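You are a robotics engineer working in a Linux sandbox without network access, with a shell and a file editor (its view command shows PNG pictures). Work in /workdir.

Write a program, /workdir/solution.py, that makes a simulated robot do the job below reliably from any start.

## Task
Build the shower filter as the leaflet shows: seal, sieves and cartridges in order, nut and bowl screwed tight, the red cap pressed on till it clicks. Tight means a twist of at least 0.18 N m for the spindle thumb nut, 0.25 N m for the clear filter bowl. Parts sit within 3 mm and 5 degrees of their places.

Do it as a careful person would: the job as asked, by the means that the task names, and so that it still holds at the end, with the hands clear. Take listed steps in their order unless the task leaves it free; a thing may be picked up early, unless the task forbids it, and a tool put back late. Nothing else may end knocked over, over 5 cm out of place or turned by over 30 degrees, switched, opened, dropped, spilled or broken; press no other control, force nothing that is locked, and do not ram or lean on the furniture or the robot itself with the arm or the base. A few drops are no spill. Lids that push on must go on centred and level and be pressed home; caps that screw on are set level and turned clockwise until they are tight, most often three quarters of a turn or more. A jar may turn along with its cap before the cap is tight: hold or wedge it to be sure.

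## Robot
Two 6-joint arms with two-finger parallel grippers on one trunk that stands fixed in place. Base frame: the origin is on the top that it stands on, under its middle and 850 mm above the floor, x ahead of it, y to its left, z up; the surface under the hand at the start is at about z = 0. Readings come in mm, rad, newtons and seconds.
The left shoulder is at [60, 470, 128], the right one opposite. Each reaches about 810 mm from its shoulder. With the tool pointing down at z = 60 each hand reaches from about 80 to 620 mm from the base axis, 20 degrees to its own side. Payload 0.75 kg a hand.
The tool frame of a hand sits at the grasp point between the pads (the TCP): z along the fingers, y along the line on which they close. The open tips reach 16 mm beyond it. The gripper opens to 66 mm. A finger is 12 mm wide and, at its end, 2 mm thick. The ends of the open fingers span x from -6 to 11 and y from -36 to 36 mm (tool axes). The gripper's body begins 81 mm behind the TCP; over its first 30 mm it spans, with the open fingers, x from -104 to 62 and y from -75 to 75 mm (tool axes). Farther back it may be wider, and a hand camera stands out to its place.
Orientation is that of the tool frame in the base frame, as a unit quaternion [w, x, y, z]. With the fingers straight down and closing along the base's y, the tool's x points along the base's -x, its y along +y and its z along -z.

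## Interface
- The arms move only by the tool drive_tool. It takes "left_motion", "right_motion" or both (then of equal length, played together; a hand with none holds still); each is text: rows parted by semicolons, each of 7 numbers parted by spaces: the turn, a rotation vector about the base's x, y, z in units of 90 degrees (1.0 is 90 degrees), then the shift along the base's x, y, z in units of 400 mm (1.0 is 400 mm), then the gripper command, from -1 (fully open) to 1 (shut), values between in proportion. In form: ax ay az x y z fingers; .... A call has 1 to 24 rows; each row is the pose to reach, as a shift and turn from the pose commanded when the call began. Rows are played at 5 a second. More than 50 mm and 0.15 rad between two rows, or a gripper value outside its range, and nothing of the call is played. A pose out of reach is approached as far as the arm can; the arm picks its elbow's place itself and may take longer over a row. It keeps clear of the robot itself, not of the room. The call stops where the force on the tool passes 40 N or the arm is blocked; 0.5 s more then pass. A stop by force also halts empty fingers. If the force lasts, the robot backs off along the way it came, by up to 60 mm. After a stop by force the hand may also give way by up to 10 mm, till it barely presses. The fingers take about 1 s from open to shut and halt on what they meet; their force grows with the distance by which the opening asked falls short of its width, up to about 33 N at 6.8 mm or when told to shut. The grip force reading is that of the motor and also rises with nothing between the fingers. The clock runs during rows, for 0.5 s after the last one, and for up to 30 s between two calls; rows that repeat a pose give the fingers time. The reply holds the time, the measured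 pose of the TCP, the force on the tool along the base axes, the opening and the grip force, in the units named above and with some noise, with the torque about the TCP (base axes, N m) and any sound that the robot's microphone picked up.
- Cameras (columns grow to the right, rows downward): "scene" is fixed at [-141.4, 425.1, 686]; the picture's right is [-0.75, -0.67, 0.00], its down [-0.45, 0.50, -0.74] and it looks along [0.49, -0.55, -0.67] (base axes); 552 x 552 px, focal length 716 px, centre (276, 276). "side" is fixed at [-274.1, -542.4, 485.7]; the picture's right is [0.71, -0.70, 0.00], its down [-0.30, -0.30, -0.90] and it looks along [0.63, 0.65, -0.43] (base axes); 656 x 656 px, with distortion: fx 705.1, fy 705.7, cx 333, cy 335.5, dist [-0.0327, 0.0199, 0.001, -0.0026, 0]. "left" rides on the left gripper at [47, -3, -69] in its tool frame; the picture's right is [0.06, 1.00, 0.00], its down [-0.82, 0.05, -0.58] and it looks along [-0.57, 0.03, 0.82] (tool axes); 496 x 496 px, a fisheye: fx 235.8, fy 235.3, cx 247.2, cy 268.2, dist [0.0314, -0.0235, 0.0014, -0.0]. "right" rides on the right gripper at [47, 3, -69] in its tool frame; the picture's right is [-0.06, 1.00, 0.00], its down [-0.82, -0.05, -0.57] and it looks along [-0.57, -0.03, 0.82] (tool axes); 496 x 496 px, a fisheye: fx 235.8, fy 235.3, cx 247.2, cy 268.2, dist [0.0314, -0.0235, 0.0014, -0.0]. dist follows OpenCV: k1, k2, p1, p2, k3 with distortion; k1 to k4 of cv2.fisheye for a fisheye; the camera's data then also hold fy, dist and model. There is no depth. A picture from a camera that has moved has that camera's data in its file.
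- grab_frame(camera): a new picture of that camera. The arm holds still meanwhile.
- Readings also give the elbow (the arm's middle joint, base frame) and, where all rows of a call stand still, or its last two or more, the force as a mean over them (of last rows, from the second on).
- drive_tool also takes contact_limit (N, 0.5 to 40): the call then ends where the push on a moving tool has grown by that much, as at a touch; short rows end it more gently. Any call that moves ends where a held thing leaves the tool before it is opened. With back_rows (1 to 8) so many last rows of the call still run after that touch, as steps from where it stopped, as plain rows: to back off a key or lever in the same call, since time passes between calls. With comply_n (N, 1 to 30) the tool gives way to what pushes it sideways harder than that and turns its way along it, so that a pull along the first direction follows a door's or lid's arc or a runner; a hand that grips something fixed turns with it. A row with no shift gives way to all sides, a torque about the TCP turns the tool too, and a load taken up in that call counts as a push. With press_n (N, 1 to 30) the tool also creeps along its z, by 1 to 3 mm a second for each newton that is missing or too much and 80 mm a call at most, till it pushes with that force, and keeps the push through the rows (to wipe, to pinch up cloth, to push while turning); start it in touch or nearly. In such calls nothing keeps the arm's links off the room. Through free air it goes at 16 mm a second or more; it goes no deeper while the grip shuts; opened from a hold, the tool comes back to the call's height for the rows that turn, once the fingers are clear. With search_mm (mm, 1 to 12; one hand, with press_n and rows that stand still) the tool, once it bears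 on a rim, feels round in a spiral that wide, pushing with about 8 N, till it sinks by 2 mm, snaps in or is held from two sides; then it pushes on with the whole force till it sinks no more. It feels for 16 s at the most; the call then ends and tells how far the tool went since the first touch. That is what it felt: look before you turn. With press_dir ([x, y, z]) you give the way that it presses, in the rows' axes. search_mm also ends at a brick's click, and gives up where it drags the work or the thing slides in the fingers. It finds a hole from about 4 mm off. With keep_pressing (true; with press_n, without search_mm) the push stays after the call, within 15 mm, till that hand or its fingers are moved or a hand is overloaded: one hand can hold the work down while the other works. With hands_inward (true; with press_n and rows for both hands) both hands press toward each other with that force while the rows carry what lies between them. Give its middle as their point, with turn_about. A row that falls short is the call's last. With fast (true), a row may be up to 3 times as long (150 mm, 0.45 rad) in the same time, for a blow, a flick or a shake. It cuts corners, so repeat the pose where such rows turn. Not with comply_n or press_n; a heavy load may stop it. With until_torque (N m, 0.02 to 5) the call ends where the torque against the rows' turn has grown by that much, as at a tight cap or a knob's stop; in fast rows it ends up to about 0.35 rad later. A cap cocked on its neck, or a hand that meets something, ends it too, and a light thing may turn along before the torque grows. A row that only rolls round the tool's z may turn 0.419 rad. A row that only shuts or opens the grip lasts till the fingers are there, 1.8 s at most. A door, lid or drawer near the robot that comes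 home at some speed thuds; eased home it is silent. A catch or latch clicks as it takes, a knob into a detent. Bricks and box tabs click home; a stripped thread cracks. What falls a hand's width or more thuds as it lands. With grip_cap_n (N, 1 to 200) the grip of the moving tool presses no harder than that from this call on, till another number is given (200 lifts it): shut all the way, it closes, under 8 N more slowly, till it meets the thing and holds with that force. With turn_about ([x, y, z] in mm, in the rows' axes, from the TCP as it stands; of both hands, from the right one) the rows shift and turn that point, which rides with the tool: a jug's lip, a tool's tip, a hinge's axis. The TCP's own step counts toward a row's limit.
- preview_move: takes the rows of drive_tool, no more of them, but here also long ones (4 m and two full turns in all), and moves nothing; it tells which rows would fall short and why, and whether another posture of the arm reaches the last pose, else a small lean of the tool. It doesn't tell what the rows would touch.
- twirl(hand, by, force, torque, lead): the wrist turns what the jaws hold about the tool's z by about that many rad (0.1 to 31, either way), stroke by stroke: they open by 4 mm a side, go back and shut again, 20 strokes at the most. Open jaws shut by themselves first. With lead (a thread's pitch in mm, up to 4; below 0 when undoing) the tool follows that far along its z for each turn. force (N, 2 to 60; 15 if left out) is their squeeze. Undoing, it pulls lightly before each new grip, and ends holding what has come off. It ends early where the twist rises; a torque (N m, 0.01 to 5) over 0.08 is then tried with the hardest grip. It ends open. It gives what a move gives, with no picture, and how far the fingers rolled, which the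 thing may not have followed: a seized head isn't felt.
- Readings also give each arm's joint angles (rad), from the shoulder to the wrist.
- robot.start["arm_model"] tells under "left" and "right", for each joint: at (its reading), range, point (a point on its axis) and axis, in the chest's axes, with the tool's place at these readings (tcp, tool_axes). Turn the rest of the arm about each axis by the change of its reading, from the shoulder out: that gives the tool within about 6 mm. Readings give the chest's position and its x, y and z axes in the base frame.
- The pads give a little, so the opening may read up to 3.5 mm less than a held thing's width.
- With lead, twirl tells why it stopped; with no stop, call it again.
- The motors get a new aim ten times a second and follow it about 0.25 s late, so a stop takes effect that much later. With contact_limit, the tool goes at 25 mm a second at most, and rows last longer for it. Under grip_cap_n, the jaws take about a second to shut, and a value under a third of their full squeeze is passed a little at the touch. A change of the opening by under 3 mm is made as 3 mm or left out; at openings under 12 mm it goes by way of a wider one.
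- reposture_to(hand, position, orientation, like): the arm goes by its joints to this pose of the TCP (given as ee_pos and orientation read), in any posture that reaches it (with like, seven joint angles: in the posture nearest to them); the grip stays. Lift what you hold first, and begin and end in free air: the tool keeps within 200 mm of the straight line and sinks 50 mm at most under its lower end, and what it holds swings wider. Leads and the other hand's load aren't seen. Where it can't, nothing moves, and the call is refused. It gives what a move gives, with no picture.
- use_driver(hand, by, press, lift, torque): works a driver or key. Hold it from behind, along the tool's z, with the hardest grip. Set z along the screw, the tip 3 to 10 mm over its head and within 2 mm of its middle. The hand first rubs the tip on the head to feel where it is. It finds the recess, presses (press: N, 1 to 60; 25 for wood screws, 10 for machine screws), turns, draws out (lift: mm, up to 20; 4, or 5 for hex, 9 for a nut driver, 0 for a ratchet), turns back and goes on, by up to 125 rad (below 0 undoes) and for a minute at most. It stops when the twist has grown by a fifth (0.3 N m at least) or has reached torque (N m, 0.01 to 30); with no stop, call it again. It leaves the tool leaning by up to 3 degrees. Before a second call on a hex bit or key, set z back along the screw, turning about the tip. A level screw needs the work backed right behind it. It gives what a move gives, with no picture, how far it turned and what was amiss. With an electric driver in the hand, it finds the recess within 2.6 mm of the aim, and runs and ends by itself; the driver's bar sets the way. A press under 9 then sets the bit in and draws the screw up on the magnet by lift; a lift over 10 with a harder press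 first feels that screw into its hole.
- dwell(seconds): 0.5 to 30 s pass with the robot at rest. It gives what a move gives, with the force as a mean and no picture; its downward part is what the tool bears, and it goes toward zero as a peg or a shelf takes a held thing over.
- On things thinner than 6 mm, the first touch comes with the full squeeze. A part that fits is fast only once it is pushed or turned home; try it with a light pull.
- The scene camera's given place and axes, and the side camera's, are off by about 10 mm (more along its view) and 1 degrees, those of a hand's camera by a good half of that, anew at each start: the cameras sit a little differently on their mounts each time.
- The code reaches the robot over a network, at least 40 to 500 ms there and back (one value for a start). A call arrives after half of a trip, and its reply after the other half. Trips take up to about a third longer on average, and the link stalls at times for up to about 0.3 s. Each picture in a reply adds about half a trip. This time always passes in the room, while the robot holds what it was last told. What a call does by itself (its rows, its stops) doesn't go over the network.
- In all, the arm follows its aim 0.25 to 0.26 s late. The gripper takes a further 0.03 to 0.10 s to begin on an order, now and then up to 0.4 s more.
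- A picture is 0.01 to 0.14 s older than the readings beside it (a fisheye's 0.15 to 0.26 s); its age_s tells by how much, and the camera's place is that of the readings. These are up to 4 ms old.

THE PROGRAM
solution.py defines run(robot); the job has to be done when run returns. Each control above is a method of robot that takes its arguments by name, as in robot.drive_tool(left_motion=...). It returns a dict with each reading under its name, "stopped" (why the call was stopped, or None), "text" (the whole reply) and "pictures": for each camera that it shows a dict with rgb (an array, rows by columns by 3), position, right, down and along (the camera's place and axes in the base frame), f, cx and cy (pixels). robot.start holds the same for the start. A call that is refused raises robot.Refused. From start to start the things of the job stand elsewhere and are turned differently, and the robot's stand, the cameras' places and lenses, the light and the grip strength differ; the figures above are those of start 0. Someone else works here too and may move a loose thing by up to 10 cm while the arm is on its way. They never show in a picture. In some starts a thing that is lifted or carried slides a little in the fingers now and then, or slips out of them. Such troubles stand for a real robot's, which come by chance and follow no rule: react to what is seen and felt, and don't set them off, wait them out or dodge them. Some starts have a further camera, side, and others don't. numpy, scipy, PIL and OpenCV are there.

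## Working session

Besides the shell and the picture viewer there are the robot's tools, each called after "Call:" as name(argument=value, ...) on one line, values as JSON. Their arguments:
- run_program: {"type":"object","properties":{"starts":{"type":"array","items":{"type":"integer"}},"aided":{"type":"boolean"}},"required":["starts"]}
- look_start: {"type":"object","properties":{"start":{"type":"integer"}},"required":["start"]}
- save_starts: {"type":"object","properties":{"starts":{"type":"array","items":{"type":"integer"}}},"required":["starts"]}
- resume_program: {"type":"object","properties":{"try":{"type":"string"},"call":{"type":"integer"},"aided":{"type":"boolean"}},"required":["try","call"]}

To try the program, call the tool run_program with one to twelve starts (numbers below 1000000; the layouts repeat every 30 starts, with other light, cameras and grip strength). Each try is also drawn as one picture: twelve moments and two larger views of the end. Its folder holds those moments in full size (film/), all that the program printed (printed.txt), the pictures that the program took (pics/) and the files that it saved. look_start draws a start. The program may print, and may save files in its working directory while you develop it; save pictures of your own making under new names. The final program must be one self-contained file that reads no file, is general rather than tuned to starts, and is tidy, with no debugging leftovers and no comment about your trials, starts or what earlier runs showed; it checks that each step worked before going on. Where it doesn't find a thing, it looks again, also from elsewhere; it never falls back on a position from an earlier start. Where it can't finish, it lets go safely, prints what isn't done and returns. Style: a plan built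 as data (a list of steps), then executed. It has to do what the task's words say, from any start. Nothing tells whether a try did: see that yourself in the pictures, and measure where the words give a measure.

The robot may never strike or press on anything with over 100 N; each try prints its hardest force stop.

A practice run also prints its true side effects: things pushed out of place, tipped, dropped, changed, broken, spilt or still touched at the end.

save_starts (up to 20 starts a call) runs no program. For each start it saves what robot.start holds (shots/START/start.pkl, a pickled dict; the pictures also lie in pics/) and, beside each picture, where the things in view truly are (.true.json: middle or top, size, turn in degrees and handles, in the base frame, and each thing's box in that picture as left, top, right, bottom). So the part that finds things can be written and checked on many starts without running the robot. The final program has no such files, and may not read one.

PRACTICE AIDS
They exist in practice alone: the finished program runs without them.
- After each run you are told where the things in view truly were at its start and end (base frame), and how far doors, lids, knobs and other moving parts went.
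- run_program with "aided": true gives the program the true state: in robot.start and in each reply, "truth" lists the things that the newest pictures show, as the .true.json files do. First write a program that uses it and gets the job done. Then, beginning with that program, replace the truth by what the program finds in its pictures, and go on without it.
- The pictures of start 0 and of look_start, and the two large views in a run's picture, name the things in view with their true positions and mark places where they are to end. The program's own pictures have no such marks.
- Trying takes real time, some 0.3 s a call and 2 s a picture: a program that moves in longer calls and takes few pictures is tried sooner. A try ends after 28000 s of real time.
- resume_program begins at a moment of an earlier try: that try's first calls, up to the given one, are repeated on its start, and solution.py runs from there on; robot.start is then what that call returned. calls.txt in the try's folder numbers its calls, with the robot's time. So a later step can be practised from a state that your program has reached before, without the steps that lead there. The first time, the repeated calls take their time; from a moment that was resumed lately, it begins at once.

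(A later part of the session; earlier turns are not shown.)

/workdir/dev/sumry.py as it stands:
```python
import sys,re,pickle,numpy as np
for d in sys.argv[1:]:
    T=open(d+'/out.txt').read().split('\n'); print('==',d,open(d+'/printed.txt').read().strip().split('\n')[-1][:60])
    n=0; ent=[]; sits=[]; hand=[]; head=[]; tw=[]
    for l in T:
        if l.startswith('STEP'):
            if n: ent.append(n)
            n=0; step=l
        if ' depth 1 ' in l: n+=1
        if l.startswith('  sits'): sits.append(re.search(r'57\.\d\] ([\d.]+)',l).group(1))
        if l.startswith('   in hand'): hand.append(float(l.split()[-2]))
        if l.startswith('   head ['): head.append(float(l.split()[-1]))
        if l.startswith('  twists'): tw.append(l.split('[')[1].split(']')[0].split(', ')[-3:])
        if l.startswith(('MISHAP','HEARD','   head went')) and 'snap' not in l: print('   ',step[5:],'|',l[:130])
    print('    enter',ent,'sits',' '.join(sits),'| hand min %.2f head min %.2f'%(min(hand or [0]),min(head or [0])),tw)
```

Call:
run_program(starts=[109,110,111,112,113,114,115,116,117,118,119], aided=true)

```text
start 109: the program ran to its end; ended at 1596 s after 888 calls; force stops 0; side effects: none; picture: runs/041_start109/film.png
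truly, at the start (base frame, mm): filter head middle [306.0, -92.0, 71.0], turned -80.0 degrees; seal ring middle [265.0, -305.0, 14.0], turned -90.0 degrees; sieve disc middle [329.0, 199.0, 8.0], turned -88.0 degrees; sieve disc middle [331.0, 139.0, 8.0], turned -88.0 degrees; white floss cartridge middle [260.0, 106.0, 15.0], turned -88.0 degrees; black carbon cartridge middle [256.0, 228.0, 15.0], turned -88.0 degrees; orange bead cartridge middle [258.0, 167.0, 15.0], turned -88.0 degrees; spindle thumb nut middle [260.0, -215.0, 11.0], turned -90.0 degrees; clear filter bowl middle [332.0, -220.0, 69.0], turned -90.0 degrees; red vent cap middle [340.0, -305.0, 12.0], turned -90.0 degrees; shower filter leaflet middle [550.0, -50.0, 133.0], turned -90.0 degrees; filter parts tray middle [300.0, -260.0, 6.0], turned -90.0 degrees; cartridge tray middle [293.0, 168.0, 6.0], turned -88.0 degrees
truly, at the end (base frame, mm): filter head middle [305.0, -89.0, 71.0], turned -80.0 degrees; seal ring middle [305.0, -89.0, 33.0], turned -76.0 degrees; sieve disc middle [305.0, -89.0, 122.0], turned -139.0 degrees; sieve disc middle [305.0, -89.0, 48.0], turned -90.0 degrees; white floss cartridge middle [305.0, -90.0, 63.0], turned -60.0 degrees; black carbon cartridge middle [305.0, -89.0, 85.0], turned -74.0 degrees; orange bead cartridge middle [305.0, -89.0, 107.0], turned -124.0 degrees; spindle thumb nut middle [305.0, -89.0, 133.0], turned -87.0 degrees; clear filter bowl middle [305.0, -89.0, 100.0], turned 60.0 degrees; red vent cap middle [305.0, -89.0, 164.0], turned -60.0 degrees; filter parts tray middle [300.0, -260.0, 6.0], turned -90.0 degrees; cartridge tray middle [294.0, 168.0, 6.0], turned -89.0 degrees
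stack the upper sieve: stopped in row 3 (left hand): the held thing left the tool; the commanded pose is now the measured one
The filter is built.

start 110: the program ran to its end; ended at 1833 s after 920 calls; force stops 0; side effects: none; picture: runs/041_start110/film.png
truly, at the start (base frame, mm): filter head middle [206.0, -46.0, 71.0], turned -90.0 degrees; seal ring middle [207.0, -302.0, 14.0], turned -90.0 degrees; sieve disc middle [287.0, 190.0, 8.0], turned -90.0 degrees; sieve disc middle [287.0, 130.0, 8.0], turned -90.0 degrees; white floss cartridge middle [215.0, 99.0, 15.0], turned -90.0 degrees; black carbon cartridge middle [215.0, 221.0, 15.0], turned -90.0 degrees; orange bead cartridge middle [215.0, 160.0, 15.0], turned -90.0 degrees; spindle thumb nut middle [202.0, -212.0, 11.0], turned -90.0 degrees; clear filter bowl middle [274.0, -217.0, 69.0], turned -90.0 degrees; red vent cap middle [282.0, -303.0, 12.0], turned -90.0 degrees; shower filter leaflet middle [500.0, -50.0, 133.0], turned -90.0 degrees; cartridge tray middle [250.0, 160.0, 6.0], turned -90.0 degrees; filter parts tray middle [242.0, -257.0, 6.0], turned -90.0 degrees
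truly, at the end (base frame, mm): filter head middle [196.0, -41.0, 71.0], turned -99.0 degrees; seal ring middle [195.0, -41.0, 33.0], turned -19.0 degrees; sieve disc middle [196.0, -41.0, 48.0], turned -107.0 degrees; sieve disc middle [195.0, -41.0, 122.0], turned -113.0 degrees; white floss cartridge middle [196.0, -41.0, 63.0], turned -74.0 degrees; black carbon cartridge middle [196.0, -41.0, 85.0], turned -87.0 degrees; orange bead cartridge middle [196.0, -41.0, 107.0], turned -80.0 degrees; spindle thumb nut middle [196.0, -41.0, 133.0], turned -82.0 degrees; clear filter bowl middle [196.0, -41.0, 100.0], turned 86.0 degrees; red vent cap middle [196.0, -41.0, 164.0], turned -50.0 degrees; filter parts tray middle [242.0, -257.0, 6.0], turned -90.0 degrees; cartridge tray middle [250.0, 160.0, 6.0], turned -90.0 degrees; shower filter leaflet middle [500.0, -50.0, 133.0], turned -90.0 degrees
The filter is built.

start 111: the program ran to its end; ended at 1317 s after 791 calls; force stops 0; side effects: none; picture: runs/041_start111/film.png
truly, at the start (base frame, mm): filter head middle [292.0, -48.0, 71.0], turned -93.0 degrees; seal ring middle [265.0, -305.0, 14.0], turned -90.0 degrees; sieve disc middle [337.0, 190.0, 8.0], turned -90.0 degrees; sieve disc middle [337.0, 130.0, 8.0], turned -90.0 degrees; white floss cartridge middle [265.0, 99.0, 15.0], turned -90.0 degrees; black carbon cartridge middle [265.0, 221.0, 15.0], turned -90.0 degrees; orange bead cartridge middle [265.0, 160.0, 15.0], turned -90.0 degrees; spindle thumb nut middle [260.0, -215.0, 11.0], turned -90.0 degrees; clear filter bowl middle [332.0, -220.0, 69.0], turned -90.0 degrees; red vent cap middle [340.0, -305.0, 12.0], turned -90.0 degrees; cartridge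 tray middle [300.0, 160.0, 6.0], turned -90.0 degrees; shower filter leaflet middle [550.0, -50.0, 133.0], turned -90.0 degrees; filter parts tray middle [300.0, -260.0, 6.0], turned -90.0 degrees
truly, at the end (base frame, mm): filter head middle [292.0, -44.0, 71.0], turned -96.0 degrees; seal ring middle [291.0, -45.0, 33.0], turned -44.0 degrees; sieve disc middle [292.0, -44.0, 122.0], turned -98.0 degrees; sieve disc middle [292.0, -44.0, 48.0], turned -93.0 degrees; white floss cartridge middle [292.0, -44.0, 63.0], turned -65.0 degrees; black carbon cartridge middle [291.0, -44.0, 85.0], turned -60.0 degrees; orange bead cartridge middle [292.0, -44.0, 107.0], turned -126.0 degrees; spindle thumb nut middle [292.0, -44.0, 133.0], turned -86.0 degrees; clear filter bowl middle [292.0, -44.0, 100.0], turned 54.0 degrees; red vent cap middle [292.0, -44.0, 164.0], turned -53.0 degrees; filter parts tray middle [300.0, -260.0, 6.0], turned -90.0 degrees; cartridge tray middle [299.0, 159.0, 6.0], turned -90.0 degrees
The filter is built.

start 112: the program ran to its end; ended at 1870 s after 1043 calls; force stops 0; side effects: none; picture: runs/041_start112/film.png
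truly, at the start (base frame, mm): filter head middle [290.0, -78.0, 71.0], turned -104.0 degrees; seal ring middle [262.0, -293.0, 14.0], turned -91.0 degrees; sieve disc middle [337.0, 190.0, 8.0], turned -90.0 degrees; sieve disc middle [337.0, 130.0, 8.0], turned -90.0 degrees; white floss cartridge middle [265.0, 99.0, 15.0], turned -90.0 degrees; black carbon cartridge middle [265.0, 221.0, 15.0], turned -90.0 degrees; orange bead cartridge middle [265.0, 160.0, 15.0], turned -90.0 degrees; spindle thumb nut middle [258.0, -203.0, 11.0], turned -91.0 degrees; clear filter bowl middle [330.0, -209.0, 69.0], turned -91.0 degrees; red vent cap middle [337.0, -295.0, 12.0], turned -91.0 degrees; cartridge tray middle [300.0, 160.0, 6.0], turned -90.0 degrees; filter parts tray middle [298.0, -249.0, 6.0], turned -91.0 degrees; shower filter leaflet middle [550.0, -50.0, 133.0], turned -90.0 degrees
truly, at the end (base frame, mm): filter head middle [287.0, -74.0, 71.0], turned -111.0 degrees; seal ring middle [286.0, -73.0, 33.0], turned -54.0 degrees; sieve disc middle [287.0, -73.0, 122.0], turned 167.0 degrees; sieve disc middle [287.0, -73.0, 48.0], turned -98.0 degrees; white floss cartridge middle [287.0, -73.0, 63.0], turned -70.0 degrees; black carbon cartridge middle [287.0, -73.0, 85.0], turned -54.0 degrees; orange bead cartridge middle [287.0, -73.0, 107.0], turned -137.0 degrees; spindle thumb nut middle [287.0, -74.0, 133.0], turned -92.0 degrees; clear filter bowl middle [287.0, -74.0, 100.0], turned 56.0 degrees; red vent cap middle [287.0, -74.0, 164.0], turned -62.0 degrees; filter parts tray middle [298.0, -249.0, 6.0], turned -91.0 degrees; cartridge tray middle [298.0, 159.0, 6.0], turned -89.0 degrees
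stack the upper sieve: stopped in row 7 (left hand): the held thing left the tool; the commanded pose is now the measured one
stack the upper sieve: stopped in row 3 (left hand): the held thing left the tool; the commanded pose is now the measured one
The filter is built.

start 113: the program ran to its end; ended at 2052 s after 1171 calls; force stops 0; side effects: none; picture: runs/041_start113/film.png
truly, at the start (base frame, mm): filter head middle [284.0, -56.0, 71.0], turned -112.0 degrees; seal ring middle [265.0, -305.0, 14.0], turned -90.0 degrees; sieve disc middle [337.0, 190.0, 8.0], turned -90.0 degrees; sieve disc middle [337.0, 130.0, 8.0], turned -90.0 degrees; white floss cartridge middle [265.0, 99.0, 15.0], turned -90.0 degrees; black carbon cartridge middle [265.0, 221.0, 15.0], turned -90.0 degrees; orange bead cartridge middle [265.0, 160.0, 15.0], turned -90.0 degrees; spindle thumb nut middle [260.0, -215.0, 11.0], turned -90.0 degrees; clear filter bowl middle [332.0, -220.0, 69.0], turned -90.0 degrees; red vent cap middle [340.0, -305.0, 12.0], turned -90.0 degrees; shower filter leaflet middle [550.0, -50.0, 133.0], turned -90.0 degrees; filter parts tray middle [300.0, -260.0, 6.0], turned -90.0 degrees; cartridge tray middle [300.0, 160.0, 6.0], turned -90.0 degrees
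truly, at the end (base frame, mm): filter head middle [266.0, -37.0, 71.0], turned -141.0 degrees; seal ring middle [266.0, -36.0, 33.0], turned -62.0 degrees; sieve disc middle [266.0, -37.0, 122.0], turned -135.0 degrees; sieve disc middle [267.0, -37.0, 48.0], turned -119.0 degrees; white floss cartridge middle [267.0, -37.0, 63.0], turned -96.0 degrees; black carbon cartridge middle [266.0, -36.0, 85.0], turned -92.0 degrees; orange bead cartridge middle [266.0, -37.0, 107.0], turned -160.0 degrees; spindle thumb nut middle [266.0, -37.0, 133.0], turned -132.0 degrees; clear filter bowl middle [266.0, -37.0, 100.0], turned 62.0 degrees; red vent cap middle [266.0, -37.0, 164.0], turned -59.0 degrees; filter parts tray middle [300.0, -264.0, 6.0], turned -89.0 degrees; cartridge tray middle [300.0, 160.0, 6.0], turned -90.0 degrees
screw the nut tight: stopped in row 1 (right hand): the held thing left the tool; the commanded pose is now the measured one
screw the nut tight: stopped in row 1 (right hand): the held thing left the tool; the commanded pose is now the measured one
screw the nut tight: stopped in row 1 (right hand): the held thing left the tool; the commanded pose is now the measured one
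The filter is built.

start 114: the program ran to its end; ended at 1511 s after 896 calls; force stops 0; side effects: none; picture: runs/041_start114/film.png
truly, at the start (base frame, mm): filter head middle [282.0, -96.0, 71.0], turned -96.0 degrees; seal ring middle [265.0, -305.0, 14.0], turned -90.0 degrees; sieve disc middle [337.0, 190.0, 8.0], turned -90.0 degrees; sieve disc middle [337.0, 130.0, 8.0], turned -90.0 degrees; white floss cartridge middle [265.0, 99.0, 15.0], turned -90.0 degrees; black carbon cartridge middle [265.0, 221.0, 15.0], turned -90.0 degrees; orange bead cartridge middle [265.0, 160.0, 15.0], turned -90.0 degrees; spindle thumb nut middle [260.0, -215.0, 11.0], turned -90.0 degrees; clear filter bowl middle [332.0, -220.0, 69.0], turned -90.0 degrees; red vent cap middle [340.0, -305.0, 12.0], turned -90.0 degrees; cartridge tray middle [300.0, 160.0, 6.0], turned -90.0 degrees; filter parts tray middle [300.0, -260.0, 6.0], turned -90.0 degrees; shower filter leaflet middle [550.0, -50.0, 133.0], turned -90.0 degrees
truly, at the end (base frame, mm): filter head middle [281.0, -94.0, 71.0], turned -98.0 degrees; seal ring middle [280.0, -94.0, 33.0], turned -63.0 degrees; sieve disc middle [281.0, -93.0, 48.0], turned -95.0 degrees; sieve disc middle [280.0, -94.0, 122.0], turned -147.0 degrees; white floss cartridge middle [281.0, -93.0, 63.0], turned -66.0 degrees; black carbon cartridge middle [281.0, -94.0, 85.0], turned -58.0 degrees; orange bead cartridge middle [280.0, -94.0, 107.0], turned -130.0 degrees; spindle thumb nut middle [281.0, -94.0, 133.0], turned -96.0 degrees; clear filter bowl middle [281.0, -94.0, 100.0], turned 78.0 degrees; red vent cap middle [281.0, -94.0, 164.0], turned -57.0 degrees; filter parts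 tray middle [300.0, -260.0, 6.0], turned -90.0 degrees; cartridge tray middle [300.0, 160.0, 6.0], turned -90.0 degrees
stack the upper sieve: stopped in row 3 (left hand): the held thing left the tool; the commanded pose is now the measured one
The filter is built.

start 115: the program ran to its end; ended at 1896 s after 1046 calls; force stops 0; side effects: none; picture: runs/041_start115/film.png
truly, at the start (base frame, mm): filter head middle [294.0, -64.0, 71.0], turned -88.0 degrees; seal ring middle [258.0, -292.0, 14.0], turned -91.0 degrees; sieve disc middle [337.0, 190.0, 8.0], turned -90.0 degrees; sieve disc middle [337.0, 130.0, 8.0], turned -90.0 degrees; white floss cartridge middle [265.0, 99.0, 15.0], turned -90.0 degrees; black carbon cartridge middle [265.0, 221.0, 15.0], turned -90.0 degrees; orange bead cartridge middle [265.0, 160.0, 15.0], turned -90.0 degrees; spindle thumb nut middle [255.0, -202.0, 11.0], turned -91.0 degrees; clear filter bowl middle [327.0, -209.0, 69.0], turned -91.0 degrees; red vent cap middle [333.0, -294.0, 12.0], turned -91.0 degrees; cartridge tray middle [300.0, 160.0, 6.0], turned -90.0 degrees; filter parts tray middle [294.0, -248.0, 6.0], turned -91.0 degrees; shower filter leaflet middle [550.0, -50.0, 133.0], turned -90.0 degrees
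truly, at the end (base frame, mm): filter head middle [288.0, -59.0, 71.0], turned -97.0 degrees; seal ring middle [288.0, -60.0, 33.0], turned -53.0 degrees; sieve disc middle [289.0, -59.0, 122.0], turned -110.0 degrees; sieve disc middle [288.0, -59.0, 48.0], turned -100.0 degrees; white floss cartridge middle [288.0, -59.0, 63.0], turned -58.0 degrees; black carbon cartridge middle [289.0, -59.0, 85.0], turned -63.0 degrees; orange bead cartridge middle [289.0, -59.0, 107.0], turned -153.0 degrees; spindle thumb nut middle [288.0, -59.0, 133.0], turned -104.0 degrees; clear filter bowl middle [288.0, -59.0, 100.0], turned 55.0 degrees; red vent cap middle [288.0, -59.0, 164.0], turned -59.0 degrees; filter parts tray middle [294.0, -248.0, 6.0], turned -91.0 degrees; cartridge tray middle [297.0, 159.0, 6.0], turned -90.0 degrees
stack the upper sieve: stopped in row 3 (left hand): the held thing left the tool; the commanded pose is now the measured one
screw the nut tight: stopped in row 1 (right hand): the held thing left the tool; the commanded pose is now the measured one
The filter is built.

start 116: the program ran to its end; ended at 1642 s after 943 calls; force stops 0; side effects: none; picture: runs/041_start116/film.png
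truly, at the start (base frame, mm): filter head middle [298.0, -90.0, 71.0], turned -89.0 degrees; seal ring middle [265.0, -305.0, 14.0], turned -90.0 degrees; sieve disc middle [337.0, 190.0, 8.0], turned -90.0 degrees; sieve disc middle [337.0, 130.0, 8.0], turned -90.0 degrees; white floss cartridge middle [265.0, 99.0, 15.0], turned -90.0 degrees; black carbon cartridge middle [265.0, 221.0, 15.0], turned -90.0 degrees; orange bead cartridge middle [265.0, 160.0, 15.0], turned -90.0 degrees; spindle thumb nut middle [260.0, -215.0, 11.0], turned -90.0 degrees; clear filter bowl middle [332.0, -220.0, 69.0], turned -90.0 degrees; red vent cap middle [340.0, -305.0, 12.0], turned -90.0 degrees; cartridge tray middle [300.0, 160.0, 6.0], turned -90.0 degrees; filter parts tray middle [300.0, -260.0, 6.0], turned -90.0 degrees; shower filter leaflet middle [550.0, -50.0, 133.0], turned -90.0 degrees
truly, at the end (base frame, mm): filter head middle [296.0, -87.0, 71.0], turned -93.0 degrees; seal ring middle [296.0, -86.0, 33.0], turned -54.0 degrees; sieve disc middle [296.0, -86.0, 122.0], turned -100.0 degrees; sieve disc middle [296.0, -86.0, 48.0], turned -96.0 degrees; white floss cartridge middle [296.0, -86.0, 63.0], turned -64.0 degrees; black carbon cartridge middle [297.0, -86.0, 85.0], turned -52.0 degrees; orange bead cartridge middle [297.0, -86.0, 107.0], turned -127.0 degrees; spindle thumb nut middle [296.0, -87.0, 133.0], turned -150.0 degrees; clear filter bowl middle [296.0, -87.0, 100.0], turned 55.0 degrees; red vent cap middle [296.0, -87.0, 164.0], turned -57.0 degrees; filter parts tray middle [300.0, -260.0, 6.0], turned -90.0 degrees; cartridge tray middle [300.0, 160.0, 6.0], turned -90.0 degrees
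The filter is built.

start 117: the program ran to its end; ended at 1439 s after 843 calls; force stops 0; side effects: none; picture: runs/041_start117/film.png
truly, at the start (base frame, mm): filter head middle [283.0, -81.0, 71.0], turned -100.0 degrees; seal ring middle [265.0, -305.0, 14.0], turned -90.0 degrees; sieve disc middle [337.0, 190.0, 8.0], turned -90.0 degrees; sieve disc middle [337.0, 130.0, 8.0], turned -90.0 degrees; white floss cartridge middle [265.0, 99.0, 15.0], turned -90.0 degrees; black carbon cartridge middle [265.0, 221.0, 15.0], turned -90.0 degrees; orange bead cartridge middle [265.0, 160.0, 15.0], turned -90.0 degrees; spindle thumb nut middle [260.0, -215.0, 11.0], turned -90.0 degrees; clear filter bowl middle [332.0, -220.0, 69.0], turned -90.0 degrees; red vent cap middle [340.0, -305.0, 12.0], turned -90.0 degrees; shower filter leaflet middle [550.0, -50.0, 133.0], turned -90.0 degrees; cartridge tray middle [300.0, 160.0, 6.0], turned -90.0 degrees; filter parts tray middle [300.0, -260.0, 6.0], turned -90.0 degrees
truly, at the end (base frame, mm): filter head middle [276.0, -75.0, 71.0], turned -102.0 degrees; seal ring middle [276.0, -75.0, 33.0], turned -54.0 degrees; sieve disc middle [276.0, -75.0, 122.0], turned -100.0 degrees; sieve disc middle [276.0, -75.0, 48.0], turned -95.0 degrees; white floss cartridge middle [276.0, -75.0, 63.0], turned -66.0 degrees; black carbon cartridge middle [277.0, -75.0, 85.0], turned -55.0 degrees; orange bead cartridge middle [277.0, -75.0, 107.0], turned -141.0 degrees; spindle thumb nut middle [276.0, -75.0, 133.0], turned -85.0 degrees; clear filter bowl middle [276.0, -75.0, 100.0], turned -13.0 degrees; red vent cap middle [276.0, -75.0, 164.0], turned -53.0 degrees; filter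 parts tray middle [300.0, -260.0, 6.0], turned -90.0 degrees; cartridge tray middle [299.0, 160.0, 6.0], turned -90.0 degrees
The filter is built.

start 118: the program ran to its end; ended at 1720 s after 895 calls; force stops 0; side effects: none; picture: runs/041_start118/film.png
truly, at the start (base frame, mm): filter head middle [178.0, -31.0, 71.0], turned -91.0 degrees; seal ring middle [160.0, -250.0, 14.0], turned -92.0 degrees; sieve disc middle [236.0, 246.0, 8.0], turned -90.0 degrees; sieve disc middle [236.0, 186.0, 8.0], turned -90.0 degrees; white floss cartridge middle [164.0, 155.0, 15.0], turned -90.0 degrees; black carbon cartridge middle [164.0, 277.0, 15.0], turned -90.0 degrees; orange bead cartridge middle [164.0, 216.0, 15.0], turned -90.0 degrees; spindle thumb nut middle [158.0, -160.0, 11.0], turned -92.0 degrees; clear filter bowl middle [230.0, -167.0, 69.0], turned -92.0 degrees; red vent cap middle [235.0, -253.0, 12.0], turned -92.0 degrees; shower filter leaflet middle [450.0, 0.0, 133.0], turned -90.0 degrees; cartridge tray middle [199.0, 216.0, 6.0], turned -90.0 degrees; filter parts tray middle [197.0, -206.0, 6.0], turned -92.0 degrees
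truly, at the end (base frame, mm): filter head middle [175.0, -33.0, 71.0], turned -93.0 degrees; seal ring middle [175.0, -34.0, 33.0], turned -49.0 degrees; sieve disc middle [175.0, -33.0, 122.0], turned -107.0 degrees; sieve disc middle [175.0, -33.0, 48.0], turned -103.0 degrees; white floss cartridge middle [175.0, -33.0, 63.0], turned -62.0 degrees; black carbon cartridge middle [175.0, -33.0, 85.0], turned -79.0 degrees; orange bead cartridge middle [175.0, -33.0, 107.0], turned -60.0 degrees; spindle thumb nut middle [175.0, -33.0, 133.0], turned -131.0 degrees; clear filter bowl middle [175.0, -33.0, 100.0], turned 13.0 degrees; red vent cap middle [175.0, -33.0, 164.0], turned -63.0 degrees; cartridge tray middle [195.0, 217.0, 6.0], turned -91.0 degrees; filter parts tray middle [197.0, -206.0, 6.0], turned -92.0 degrees; shower filter leaflet middle [450.0, 0.0, 133.0], turned -90.0 degrees
The filter is built.

start 119: the program ran to its end; ended at 1765 s after 911 calls; force stops 0; side effects: none; picture: runs/041_start119/film.png
truly, at the start (base frame, mm): filter head middle [304.0, -84.0, 71.0], turned -89.0 degrees; seal ring middle [265.0, -305.0, 14.0], turned -90.0 degrees; sieve disc middle [328.0, 197.0, 8.0], turned -91.0 degrees; sieve disc middle [327.0, 137.0, 8.0], turned -91.0 degrees; white floss cartridge middle [255.0, 107.0, 15.0], turned -91.0 degrees; black carbon cartridge middle [257.0, 229.0, 15.0], turned -91.0 degrees; orange bead cartridge middle [256.0, 168.0, 15.0], turned -91.0 degrees; spindle thumb nut middle [260.0, -215.0, 11.0], turned -90.0 degrees; clear filter bowl middle [332.0, -220.0, 69.0], turned -90.0 degrees; red vent cap middle [340.0, -305.0, 12.0], turned -90.0 degrees; cartridge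 tray middle [291.0, 167.0, 6.0], turned -91.0 degrees; filter parts tray middle [300.0, -260.0, 6.0], turned -90.0 degrees; shower filter leaflet middle [544.0, -51.0, 133.0], turned -90.0 degrees
truly, at the end (base frame, mm): filter head middle [308.0, -81.0, 71.0], turned -89.0 degrees; seal ring middle [307.0, -82.0, 33.0], turned -68.0 degrees; sieve disc middle [307.0, -81.0, 122.0], turned -97.0 degrees; sieve disc middle [308.0, -82.0, 48.0], turned -87.0 degrees; white floss cartridge middle [307.0, -82.0, 63.0], turned -59.0 degrees; black carbon cartridge middle [308.0, -81.0, 85.0], turned -52.0 degrees; orange bead cartridge middle [308.0, -81.0, 107.0], turned -127.0 degrees; spindle thumb nut middle [308.0, -81.0, 133.0], turned -87.0 degrees; clear filter bowl middle [308.0, -81.0, 100.0], turned 76.0 degrees; red vent cap middle [308.0, -81.0, 164.0], turned -56.0 degrees; filter parts tray middle [300.0, -261.0, 6.0], turned -90.0 degrees; cartridge tray middle [290.0, 168.0, 6.0], turned -91.0 degrees
The filter is built.
```

```bash
cd /workdir; python3 dev/sumry.py runs/041_start* | cut -c1-220; for s in 109 112 114 115; do echo == $s; awk '/STEP stack the upper sieve 0/,/CHECKPOINT/' runs/041_start$s/out.txt | grep -B4 -A5 "^STOPPED" | grep -v MISHAP| cut -c1-150; done
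```

```text
== runs/041_start109 The filter is built.
    stack the upper sieve 0 | MISHAP stopped in row 3 (left hand): the held thing left the tool; the commanded pose is now the measured one
    enter [1, 1, 1, 1, 1, 3, 2] sits 0.81 0.74 0.91 0.75 0.81 0.61 0.62 0.71 0.74 0.66 0.77 0.77 0.84 0.92 | hand min 0.58 head min 0.45 [['0.34', '0.31', '0.33'], ['0.43', '0.48', '0.55']]
== runs/041_start110 The filter is built.
    enter [1, 1, 1, 1, 1, 5, 1] sits 0.69 0.81 0.96 0.71 0.92 0.8 0.8 0.68 0.78 0.77 0.86 0.9 | hand min 0.49 head min 0.43 [['0.31', '0.31', '0.35'], ['0.44', '0.45', '0.44']]
== runs/041_start111 The filter is built.
    enter [1, 1, 1, 1, 1, 1, 1] sits 0.76 0.79 0.86 0.75 0.92 0.75 0.7 0.67 0.8 0.77 0.86 0.89 | hand min 0.61 head min 0.46 [['0.31', '0.34', '0.35'], ['0.39', '0.53', '0.61']]
== runs/041_start112 The filter is built.
    stack the upper sieve 0 | HEARD 407 thud
    stack the upper sieve 0 | MISHAP stopped in row 7 (left hand): the held thing left the tool; the commanded pose is now the measured one
    stack the upper sieve 1 | MISHAP stopped in row 3 (left hand): the held thing left the tool; the commanded pose is now the measured one
    enter [1, 1, 1, 1, 1, 1, 1] sits 0.79 0.83 0.88 0.8 0.87 0.69 0.61 0.68 0.67 0.84 0.73 0.72 0.81 0.77 0.92 0.91 | hand min 0.58 head min 0.45 [['0.28', '0.32', '0.34'], ['0.35', '0.46', '0.52']]
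== runs/041_start113 The filter is built.
    screw the nut tight 0 | MISHAP stopped in row 1 (right hand): the held thing left the tool; the commanded pose is now the measured one
    screw the nut tight 1 | MISHAP stopped in row 1 (right hand): the held thing left the tool; the commanded pose is now the measured one
    screw the nut tight 2 | MISHAP stopped in row 1 (right hand): the held thing left the tool; the commanded pose is now the measured one
    enter [1, 1, 1, 1, 1, 1, 1] sits 0.77 0.76 0.88 0.75 0.78 0.7 0.73 0.62 0.77 0.75 0.88 0.92 | hand min 0.54 head min 0.44 [['0.18', '0.19', '0.18'], ['0.28', '0.2', '0.21'], ['0.28', '0.4', '0.37'], ['0.48', '0.51', 
== runs/041_start114 The filter is built.
    stack the upper sieve 0 | MISHAP stopped in row 3 (left hand): the held thing left the tool; the commanded pose is now the measured one
    enter [1, 1, 1, 1, 1, 1, 1] sits 0.71 0.83 0.93 0.78 0.88 0.7 0.65 0.82 0.73 0.64 0.82 0.8 0.92 0.91 | hand min 0.59 head min 0.44 [['0.3', '0.33', '0.38'], ['0.42', '0.45', '0.57']]
== runs/041_start115 The filter is built.
    stack the upper sieve 0 | MISHAP stopped in row 3 (left hand): the held thing left the tool; the commanded pose is now the measured one
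    screw the nut tight 0 | MISHAP stopped in row 1 (right hand): the held thing left the tool; the commanded pose is now the measured one
    enter [1, 1, 1, 1, 1, 2, 1] sits 0.66 0.76 0.89 0.66 0.84 0.63 0.62 0.74 0.79 0.63 0.83 0.79 0.91 0.95 | hand min 0.57 head min 0.45 [['0.36', '0.3', '0.33'], ['0.31', '0.34', '0.35'], ['0.38', '0.5', '0.58']]
== runs/041_start116 The filter is built.
    enter [1, 1, 1, 1, 2, 1, 1] sits 0.74 0.74 0.9 0.72 0.83 0.82 0.73 0.69 0.83 0.82 0.9 0.88 | hand min 0.57 head min 0.45 [['0.3', '0.32', '0.35'], ['0.39', '0.42', '0.47']]
== runs/041_start117 The filter is built.
    enter [1, 1, 1, 1, 1, 2, 1] sits 0.72 0.7 0.91 0.74 0.87 0.79 0.7 0.65 0.86 0.81 0.85 0.78 | hand min 0.56 head min 0.48 [['0.35', '0.31', '0.34'], ['0.33', '0.51', '0.61']]
== runs/041_start118 The filter is built.
    enter [1, 1, 1, 1, 1, 1, 1] sits 0.78 0.76 0.91 0.75 0.84 0.78 0.76 0.67 0.81 0.8 0.88 0.8 | hand min 0.55 head min 0.45 [['0.32', '0.34', '0.38'], ['0.42', '0.45', '0.47']]
== runs/041_start119 The filter is built.
    enter [1, 2, 1, 2, 1, 1, 1] sits 0.72 0.72 0.83 0.71 0.82 0.77 0.77 0.69 0.83 0.79 0.89 0.92 | hand min 0.61 head min 0.44 [['0.34', '0.35', '0.33'], ['0.43', '0.49', '0.61']]
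== 109
   find upper sieve 0.78 [328.8 201.7   4. ] 1
  close up upper sieve [328.9 201.8   4. ] [0.  0.1 0. ] 0.82
  340 l down [ 0.3 -0.5  1. ] F [-0.1 -0.6  1.5] M [ 9. -1.  9.] w 47.3 0.0  
  342 l shut [-0.4 -1.8  1.1] F [-1.1  2.  -0.3] M [-5.  0. -7.] w 32.8 10.8  
STOPPED 344 stopped in row 3 (left hand): the held thing left the tool; the commanded pose is now the measured one
STEP stack the upper sieve 1
   head [306.3 -84.3   0.6] moved [-0.1  0.2  0.6] 0.46
  sits upper sieve [ 0.4 -0.3 -7.8] [ 0.3  0.1 57.3] 0.61 0.0
   truth filter head [307.0, -88.0, 71.0] [0.0, 142.0] yaw -80.0 tilt 0 
== 112
  402 l shut [ 1.4 -1.6  0.6] F [ 0.   0.2 -0.1] M [ 0. 10. -5.] w 32.8 9.5  
   in hand [ 7.6 -0.2 17.5] change [-3.2 -0.2  0.4] [ 0.2  0.  -0.1] 0.86 32.8
  swing 1.1102230246251565e-16
HEARD 407 thud
STOPPED 407 stopped in row 7 (left hand): the held thing left the tool; the commanded pose is now the measured one
STEP stack the upper sieve 1
   head [287.2 -72.6   1. ] moved [-0.  -0.1  1. ] 0.51
  sits upper sieve [-0.3 -0.4 -7.6] [ 0.2  0.5 57.3] 0.69 0.0
   truth filter head [288.0, -72.0, 71.0] [0.0, 142.0] yaw -104.0 tilt 0 
--
   find upper sieve 0.78 [340.6 229.3   4. ] 1
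  close up upper sieve [340.4 229.2   4. ] [-0.2 -0.1  0. ] 0.82
  443 l down [0.3 0.2 0. ] F [ 1.  -0.3  1.2] M [ -2.  11. -12.] w 48.0 0.0  
  445 l shut [1.  0.2 0.4] F [-0.2 -0.6  0.5] M [ 1. -1.  5.] w 32.8 9.7  
STOPPED 446 stopped in row 3 (left hand): the held thing left the tool; the commanded pose is now the measured one
STEP stack the upper sieve 2
   head [287.2 -72.9   0.7] moved [-0.1  0.   0.7] 0.51
  sits upper sieve [-0.5 -0.  -7.6] [ 0.1 -0.2 57.3] 0.68 0.0
   head [287.  -72.9   1. ] moved [-0.2 -0.1  1. ] 0.51
== 114
   find upper sieve 0.78 [337.2 127.7   4. ] 1
  close up upper sieve [336.9 127.9   4. ] [-0.3  0.2  0. ] 0.84
  323 l down [-0.8 -1.   0.5] F [1.2 0.2 1.5] M [ 5. 11. -3.] w 47.7 0.1  
  325 l shut [-1.  -0.5  0. ] F [-0.1  0.2 -0.2] M [ 0. -3. -1.] w 32.8 9.9  
STOPPED 327 stopped in row 3 (left hand): the held thing left the tool; the commanded pose is now the measured one
STEP stack the upper sieve 1
   head [279.9 -91.4   1. ] moved [-0.4 -0.1  1. ] 0.5
  sits upper sieve [-0.4 -0.3 -7.4] [ 0.2 -0.1 57.3] 0.7 0.0
   truth filter head [281.0, -90.0, 71.0] [0.0, 142.0] yaw -96.0 tilt 0 
== 115
   find upper sieve 0.78 [337.4 189.1   4. ] 1
  close up upper sieve [338.  189.5   4. ] [0.6 0.4 0. ] 0.65
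  321 l down [0.4 0.3 0.3] F [ 0.4 -0.2  3.6] M [ 0. 10. -9.] w 47.6 0.0  
  323 l shut [ 1.1 -0.3  0.7] F [ 0.6 -0.2  0.5] M [ 4. -5.  3.] w 32.9 9.8  
STOPPED 324 stopped in row 3 (left hand): the held thing left the tool; the commanded pose is now the measured one
STEP stack the upper sieve 1
   head [294.4 -55.2   1.2] moved [0.2 0.1 1.2] 0.48
  sits upper sieve [-0.1 -0.2 -7.3] [ 0.   0.3 57.3] 0.63 0.0
   truth filter head [293.0, -57.0, 71.0] [0.0, 142.0] yaw -87.0 tilt 0 
```

```bash
cd /workdir; for s in 113 115; do echo == $s; awk '/STEP screw the nut tight 0/,/CHECKPOINT/' runs/041_start$s/out.txt | grep -v MISHAP| cut -c1-170; done
```

```text
== 113
STEP screw the nut tight 0
   head [282.  -51.    0.9] moved [0.1 0.  0.9] 0.58
  408 l holding, ports -115 [-0.9  0.7 -2.3] F [-1.   0.1  0.6] M [ -1. -11.  11.] w 23.7 20.6  
   head [281.5 -50.6   0.6] moved [-0.6  0.4  0.6] 0.51
  417 r rolled 2.39 [-0.6 -0.6 -1.4] F [0.1 1.8 2.1] M [-13.  10.   5.] w 24.3 11.5  
  428 r rolled 2.39 [ 0.  -0.4 -1.2] F [-1.  -1.6  0. ] M [-4.  8.  2.] w 24.3 11.8  
  434 r rolled 2.39 [-0.1  0.   0.3] F [-0.4 -2.6  0. ] M [7. 5. 5.] w 24.3 11.5  
  441 r rolled 2.39 [ 0.1 -0.2 -0.2] F [ 0.7  0.6 -0.8] M [10.  7.  3.] w 24.3 12.1  
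  447 r rolled 2.39 [-0.2  0.2  1.4] F [-1.3 -3.5 -0.7] M [17.  0.  4.] w 24.5 10.3  
  459 r rolled 2.39 [-0.2 -0.1  0.8] F [-0.5  1.2  0.4] M [-7.  8.  3.] w 24.5 10.8  
  465 r rolled 2.39 [ 0.1  0.4 -0.1] F [-0.3  0.7  0.7] M [-11.  11.   1.] w 24.3 11.9  
  471 r rolled 2.39 [ 0.7  1.2 -0.1] F [-0.5 -0.1  0.1] M [-18.   7.   2.] w 24.5 10.1  
  479 r rolled 2.39 [-0.6  0.4 -0.1] F [-0.9 -0.6 -0.8] M [14.  8.  8.] w 24.3 11.7  
  485 r rolled 2.39 [-0.2  0.3 -1.2] F [ 0.7 -2.2 -0.1] M [-15.   5.   6.] w 24.3 11.5  
  491 r rolled 2.39 [ 0.1  0.3 -1.6] F [ 1.1 -0.6 -0.1] M [4. 5. 3.] w 24.3 12.2  
  497 r rolled 2.39 [ 0.   0.8 -1.2] F [-2.3 -5.7 -0.4] M [16. -6.  1.] w 24.5 11.6  
  505 r rolled 2.39 [-0.9  0.2 -0.4] F [-2.   0.6 -0.8] M [ 1. 10.  2.] w 24.3 11.6  
  511 r rolled 2.39 [-0.2 -0.1  0.2] F [-0.9 -1.9 -0.3] M [-4.  9.  2.] w 24.5 11.7  
  517 r rolled 2.40 [-0.3  0.1  0.7] F [1.2 1.8 3.8] M [-9. 11.  6.] w 24.5 11.7  
STOPPED 523 stopped in row 18 (right hand): the torque grew by the amount asked; the commanded pose is now the measured one
  523 r rolled 2.32 [-0.4  0.1  0.4] F [1.3 1.9 4.3] M [-17.   8. -11.] w 24.3 11.8 stopped in row 18 (right hand): the torque grew by the amount asked; the commanded pos
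  twists 0.31000000000000005 [0.14, 0.17, 0.15, 0.16, 0.17, 0.21, 0.22, 0.24, 0.19, 0.24, 0.23, 0.25, 0.3, 0.2, 0.29, 0.3, 0.29, 0.3, 0.27, 0.32, 0.31, 0.3, 0.25, 0.26, 0
  575 r rolled 0.87 [-0.4 -1.8  0.5] F [-2.6 -2.7 -0.7] M [-9.  7. 18.] w 17.4 20.1  
STOPPED 586 stopped in row 4 (right hand): the torque grew by the amount asked; the commanded pose is now the measured one
  586 r rolled 0.31 [ 0.9 -2.6 -1.7] F [1.6 1.6 5.2] M [ -6.   5. -10.] w 23.7 11.4 stopped in row 4 (right hand): the torque grew by the amount asked; the commanded pose
STOPPED 627 stopped in row 1 (right hand): the held thing left the tool; the commanded pose is now the measured one
STEP screw the nut tight 1
STOPPED 628 stopped in row 1 (right hand): the held thing left the tool; the commanded pose is now the measured one
STEP screw the nut tight 2
   head [277.8 -46.5   1.2] moved [-3.7  4.2  1.2] 0.48
  651 l holding, ports -123 [-0.2 -0.2  0.8] F [ 4.4 -3.3  0. ] M [ 8.  8. -8.] w 23.7 20.3  
   head [277.8 -46.1   0.5] moved [0.  0.4 0.5] 0.48
STOPPED 661 stopped in row 5 (right hand): the torque grew by the amount asked; the commanded pose is now the measured one
  661 r rolled 0.40 [-1.3  1.2 -1.5] F [0.5 4.3 4.4] M [-14.   1. -18.] w 24.5 11.5 stopped in row 5 (right hand): the torque grew by the amount asked; the commanded pose
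  twists 0.31500000000000006 [0.18, 0.17, 0.19, 0.16, 0.15, 0.14, 0.17, 0.14, 0.12, -0.01, 0.04, 0.02, 0.03, 0.05, 0.04, 0.05, 0.05, 0.05, 0.1, 0.15, 0.14, 0.19, 0.21, 0.
  714 r rolled 0.87 [-2.  -0.3 -0.4] F [-0.1  0.   2.3] M [-4. -4. 21.] w 24.8 19.8  
STOPPED 721 stopped in row 5 (right hand): the torque grew by the amount asked; the commanded pose is now the measured one
  721 r rolled 0.49 [ 1.2 -2.5 -0.6] F [1.3 1.7 5.1] M [-8.  4.  1.] w 19.8 10.9 stopped in row 5 (right hand): the torque grew by the amount asked; the commanded pose is
STOPPED 767 stopped in row 1 (right hand): the held thing left the tool; the commanded pose is now the measured one
STEP screw the nut tight 3
   head [275.3 -42.2   1. ] moved [-2.5  3.9  1. ] 0.49
  789 l holding, ports -131 [-1.  -0.2 -0.3] F [-0.2  2.3 -0.9] M [ 6.  8. -3.] w 23.7 20.2  
   head [274.9 -41.9   0.5] moved [-0.5  0.3  0.5] 0.47
STOPPED 801 stopped in row 3 (right hand): the torque grew by the amount asked; the commanded pose is now the measured one
  801 r rolled 0.05 [-0.6 -0.3  0.3] F [1.3 2.2 2.5] M [-11.   5. -10.] w 26.2 12.3 stopped in row 3 (right hand): the torque grew by the amount asked; the commanded pose
  twists 0.31500000000000006 [0.21, 0.18, 0.29, 0.27, 0.25, 0.26, 0.25, 0.27, 0.26, 0.2, 0.23, 0.17, 0.25, 0.24, 0.08, 0.12, 0.02, 0.0, 0.06, 0.02, 0.06, 0.07, 0.08, 0.09
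   head [271.1 -38.6   0.8] moved [-3.8  3.3  0.8] 0.54
  sits thumb nut [-0.1  0.4  0.5] [-0.8  1.8 57.3] 0.62 0.57
   truth filter head [271.0, -37.0, 71.0] [0.0, 142.0] yaw -137.0 tilt 0 
   truth spindle thumb nut [271.0, -37.0, 133.0] [126.0, 140.0] yaw -130.0 tilt 0 
CHECKPOINT s9 863
== 115
STEP screw the nut tight 0
   head [294.7 -55.    1. ] moved [0. 0. 1.] 0.59
  463 l holding, ports -87 [ 0.2 -0.3  0.1] F [ 1.1 -0.2  0. ] M [ 1.  0. -6.] w 23.7 21.5  
   head [295.2 -55.2   0.9] moved [ 0.5 -0.2  0.9] 0.49
  476 r rolled 2.40 [-0.4 -0.  -0.2] F [-2.2 -5.3 -1.3] M [10. -7.  5.] w 25.3 10.7  
  482 r rolled 2.39 [-0.1  0.1  0.4] F [-0.1 -2.5 -0.3] M [13. -2.  7.] w 24.8 11.1  
  488 r rolled 2.39 [ 0.3  0.2 -0.1] F [ 1.  -1.6 -0.5] M [ 4. -1.  5.] w 24.6 10.8  
  494 r rolled 2.39 [-0.1 -0.1 -1.4] F [-1.6 -4.1 -1.2] M [12. -5.  8.] w 24.6 11.1  
  503 r rolled 2.40 [-0.3  0.3 -0.6] F [1.  2.1 2.8] M [-10.   7.   7.] w 24.6 10.8  
  516 r rolled 2.39 [ 0.1  0.1 -0.4] F [-0.2 -0.4 -0.3] M [3. 4. 5.] w 24.6 10.3  
  522 r rolled 2.40 [0.4 0.4 0.5] F [ 0.5 -3.  -0.6] M [ 0. -4.  6.] w 24.6 10.1  
  528 r rolled 2.40 [0.1 0.3 0.3] F [-0.3 -1.4  0.5] M [  6. -11.   3.] w 24.6 10.7  
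  534 r rolled 2.39 [ 0.3  0.2 -1.1] F [-0.3 -2.9  0. ] M [17. -5.  3.] w 24.6 10.8  
  550 r rolled 2.39 [-0.6 -0.9 -3.1] F [ 0.4  1.6 -0.3] M [-8.  9.  5.] w 24.6 10.2  
  557 r rolled 2.40 [-0.1 -0.4  0.4] F [1.8 2.7 3. ] M [-14.  11.   5.] w 24.6 10.9  
  563 r rolled 2.39 [-0.4 -0.9  1.1] F [ 0.5  0.3 -0.1] M [-8.  7.  2.] w 24.6 10.5  
  573 r rolled 2.40 [-0.2 -0.2 -0.9] F [-0.7 -2.1 -0.8] M [ 13. -10.   3.] w 24.6 10.9  
  579 r rolled 2.40 [ 0.2 -0.  -0.4] F [0.3 0.3 0.2] M [-2.  3.  4.] w 24.6 10.5  
  585 r rolled 2.39 [ 0.4 -0.  -0.5] F [1.4 2.5 2.3] M [-8. 15.  5.] w 24.6 10.3  
STOPPED 591 stopped in row 17 (right hand): the torque grew by the amount asked; the commanded pose is now the measured one
  591 r rolled 2.07 [ 0.4  0.4 -1.4] F [1.5 2.1 4.5] M [ -8.  14. -13.] w 24.6 10.7 stopped in row 17 (right hand): the torque grew by the amount asked; the commanded pos
  twists 0.33 [0.14, 0.18, 0.18, 0.19, 0.2, 0.19, 0.25, 0.22, 0.24, 0.26, 0.28, 0.25, 0.22, 0.21, 0.18, 0.24, 0.18, 0.16, 0.19, 0.18, 0.17, 0.14, 0.1, 0.13, 0.09, 0.09, 0
  649 r rolled 0.88 [-0.9 -0.  -0.5] F [-1.6 -3.7  0.7] M [  6. -12.  33.] w 24.4 22.3  
STOPPED 655 stopped in row 3 (right hand): the torque grew by the amount asked; the commanded pose is now the measured one
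  655 r rolled 0.06 [-1.9  0.7 -2.4] F [1.9 3.3 5. ] M [-15.   1. -12.] w 24.6 10.9 stopped in row 3 (right hand): the torque grew by the amount asked; the commanded pose
STOPPED 701 stopped in row 1 (right hand): the held thing left the tool; the commanded pose is now the measured one
STEP screw the nut tight 1
   head [292.8 -53.4   0.9] moved [-2.4  1.8  0.9] 0.47
  724 l holding, ports -88 [1.8 0.4 1.4] F [-2.5  1.9  0. ] M [10. -4. 10.] w 23.7 22.7  
   head [294.  -53.4   1.3] moved [ 1.2 -0.1  1.3] 0.45
STOPPED 738 stopped in row 3 (right hand): the torque grew by the amount asked; the commanded pose is now the measured one
  738 r rolled 0.12 [ 0.7 -1.5 -0.4] F [1.7 3.  5.8] M [-27.  11.  -6.] w 24.6 10.2 stopped in row 3 (right hand): the torque grew by the amount asked; the commanded pose
  twists 0.31500000000000006 [-0.08, 0.07, 0.1, 0.14, 0.17, 0.23, 0.3, 0.28, 0.31, 0.34, 0.35] 
   head [294.3 -57.6   1.1] moved [ 0.3 -4.2  1.1] 0.53
  sits thumb nut [ 0.1 -0.6  0.8] [ 0.1 -1.  57.3] 0.63 0.48
   truth filter head [292.0, -59.0, 71.0] [0.0, 142.0] yaw -89.0 tilt 0 
   truth spindle thumb nut [292.0, -59.0, 133.0] [126.0, 140.0] yaw -97.0 tilt 0 
CHECKPOINT s9 772
```

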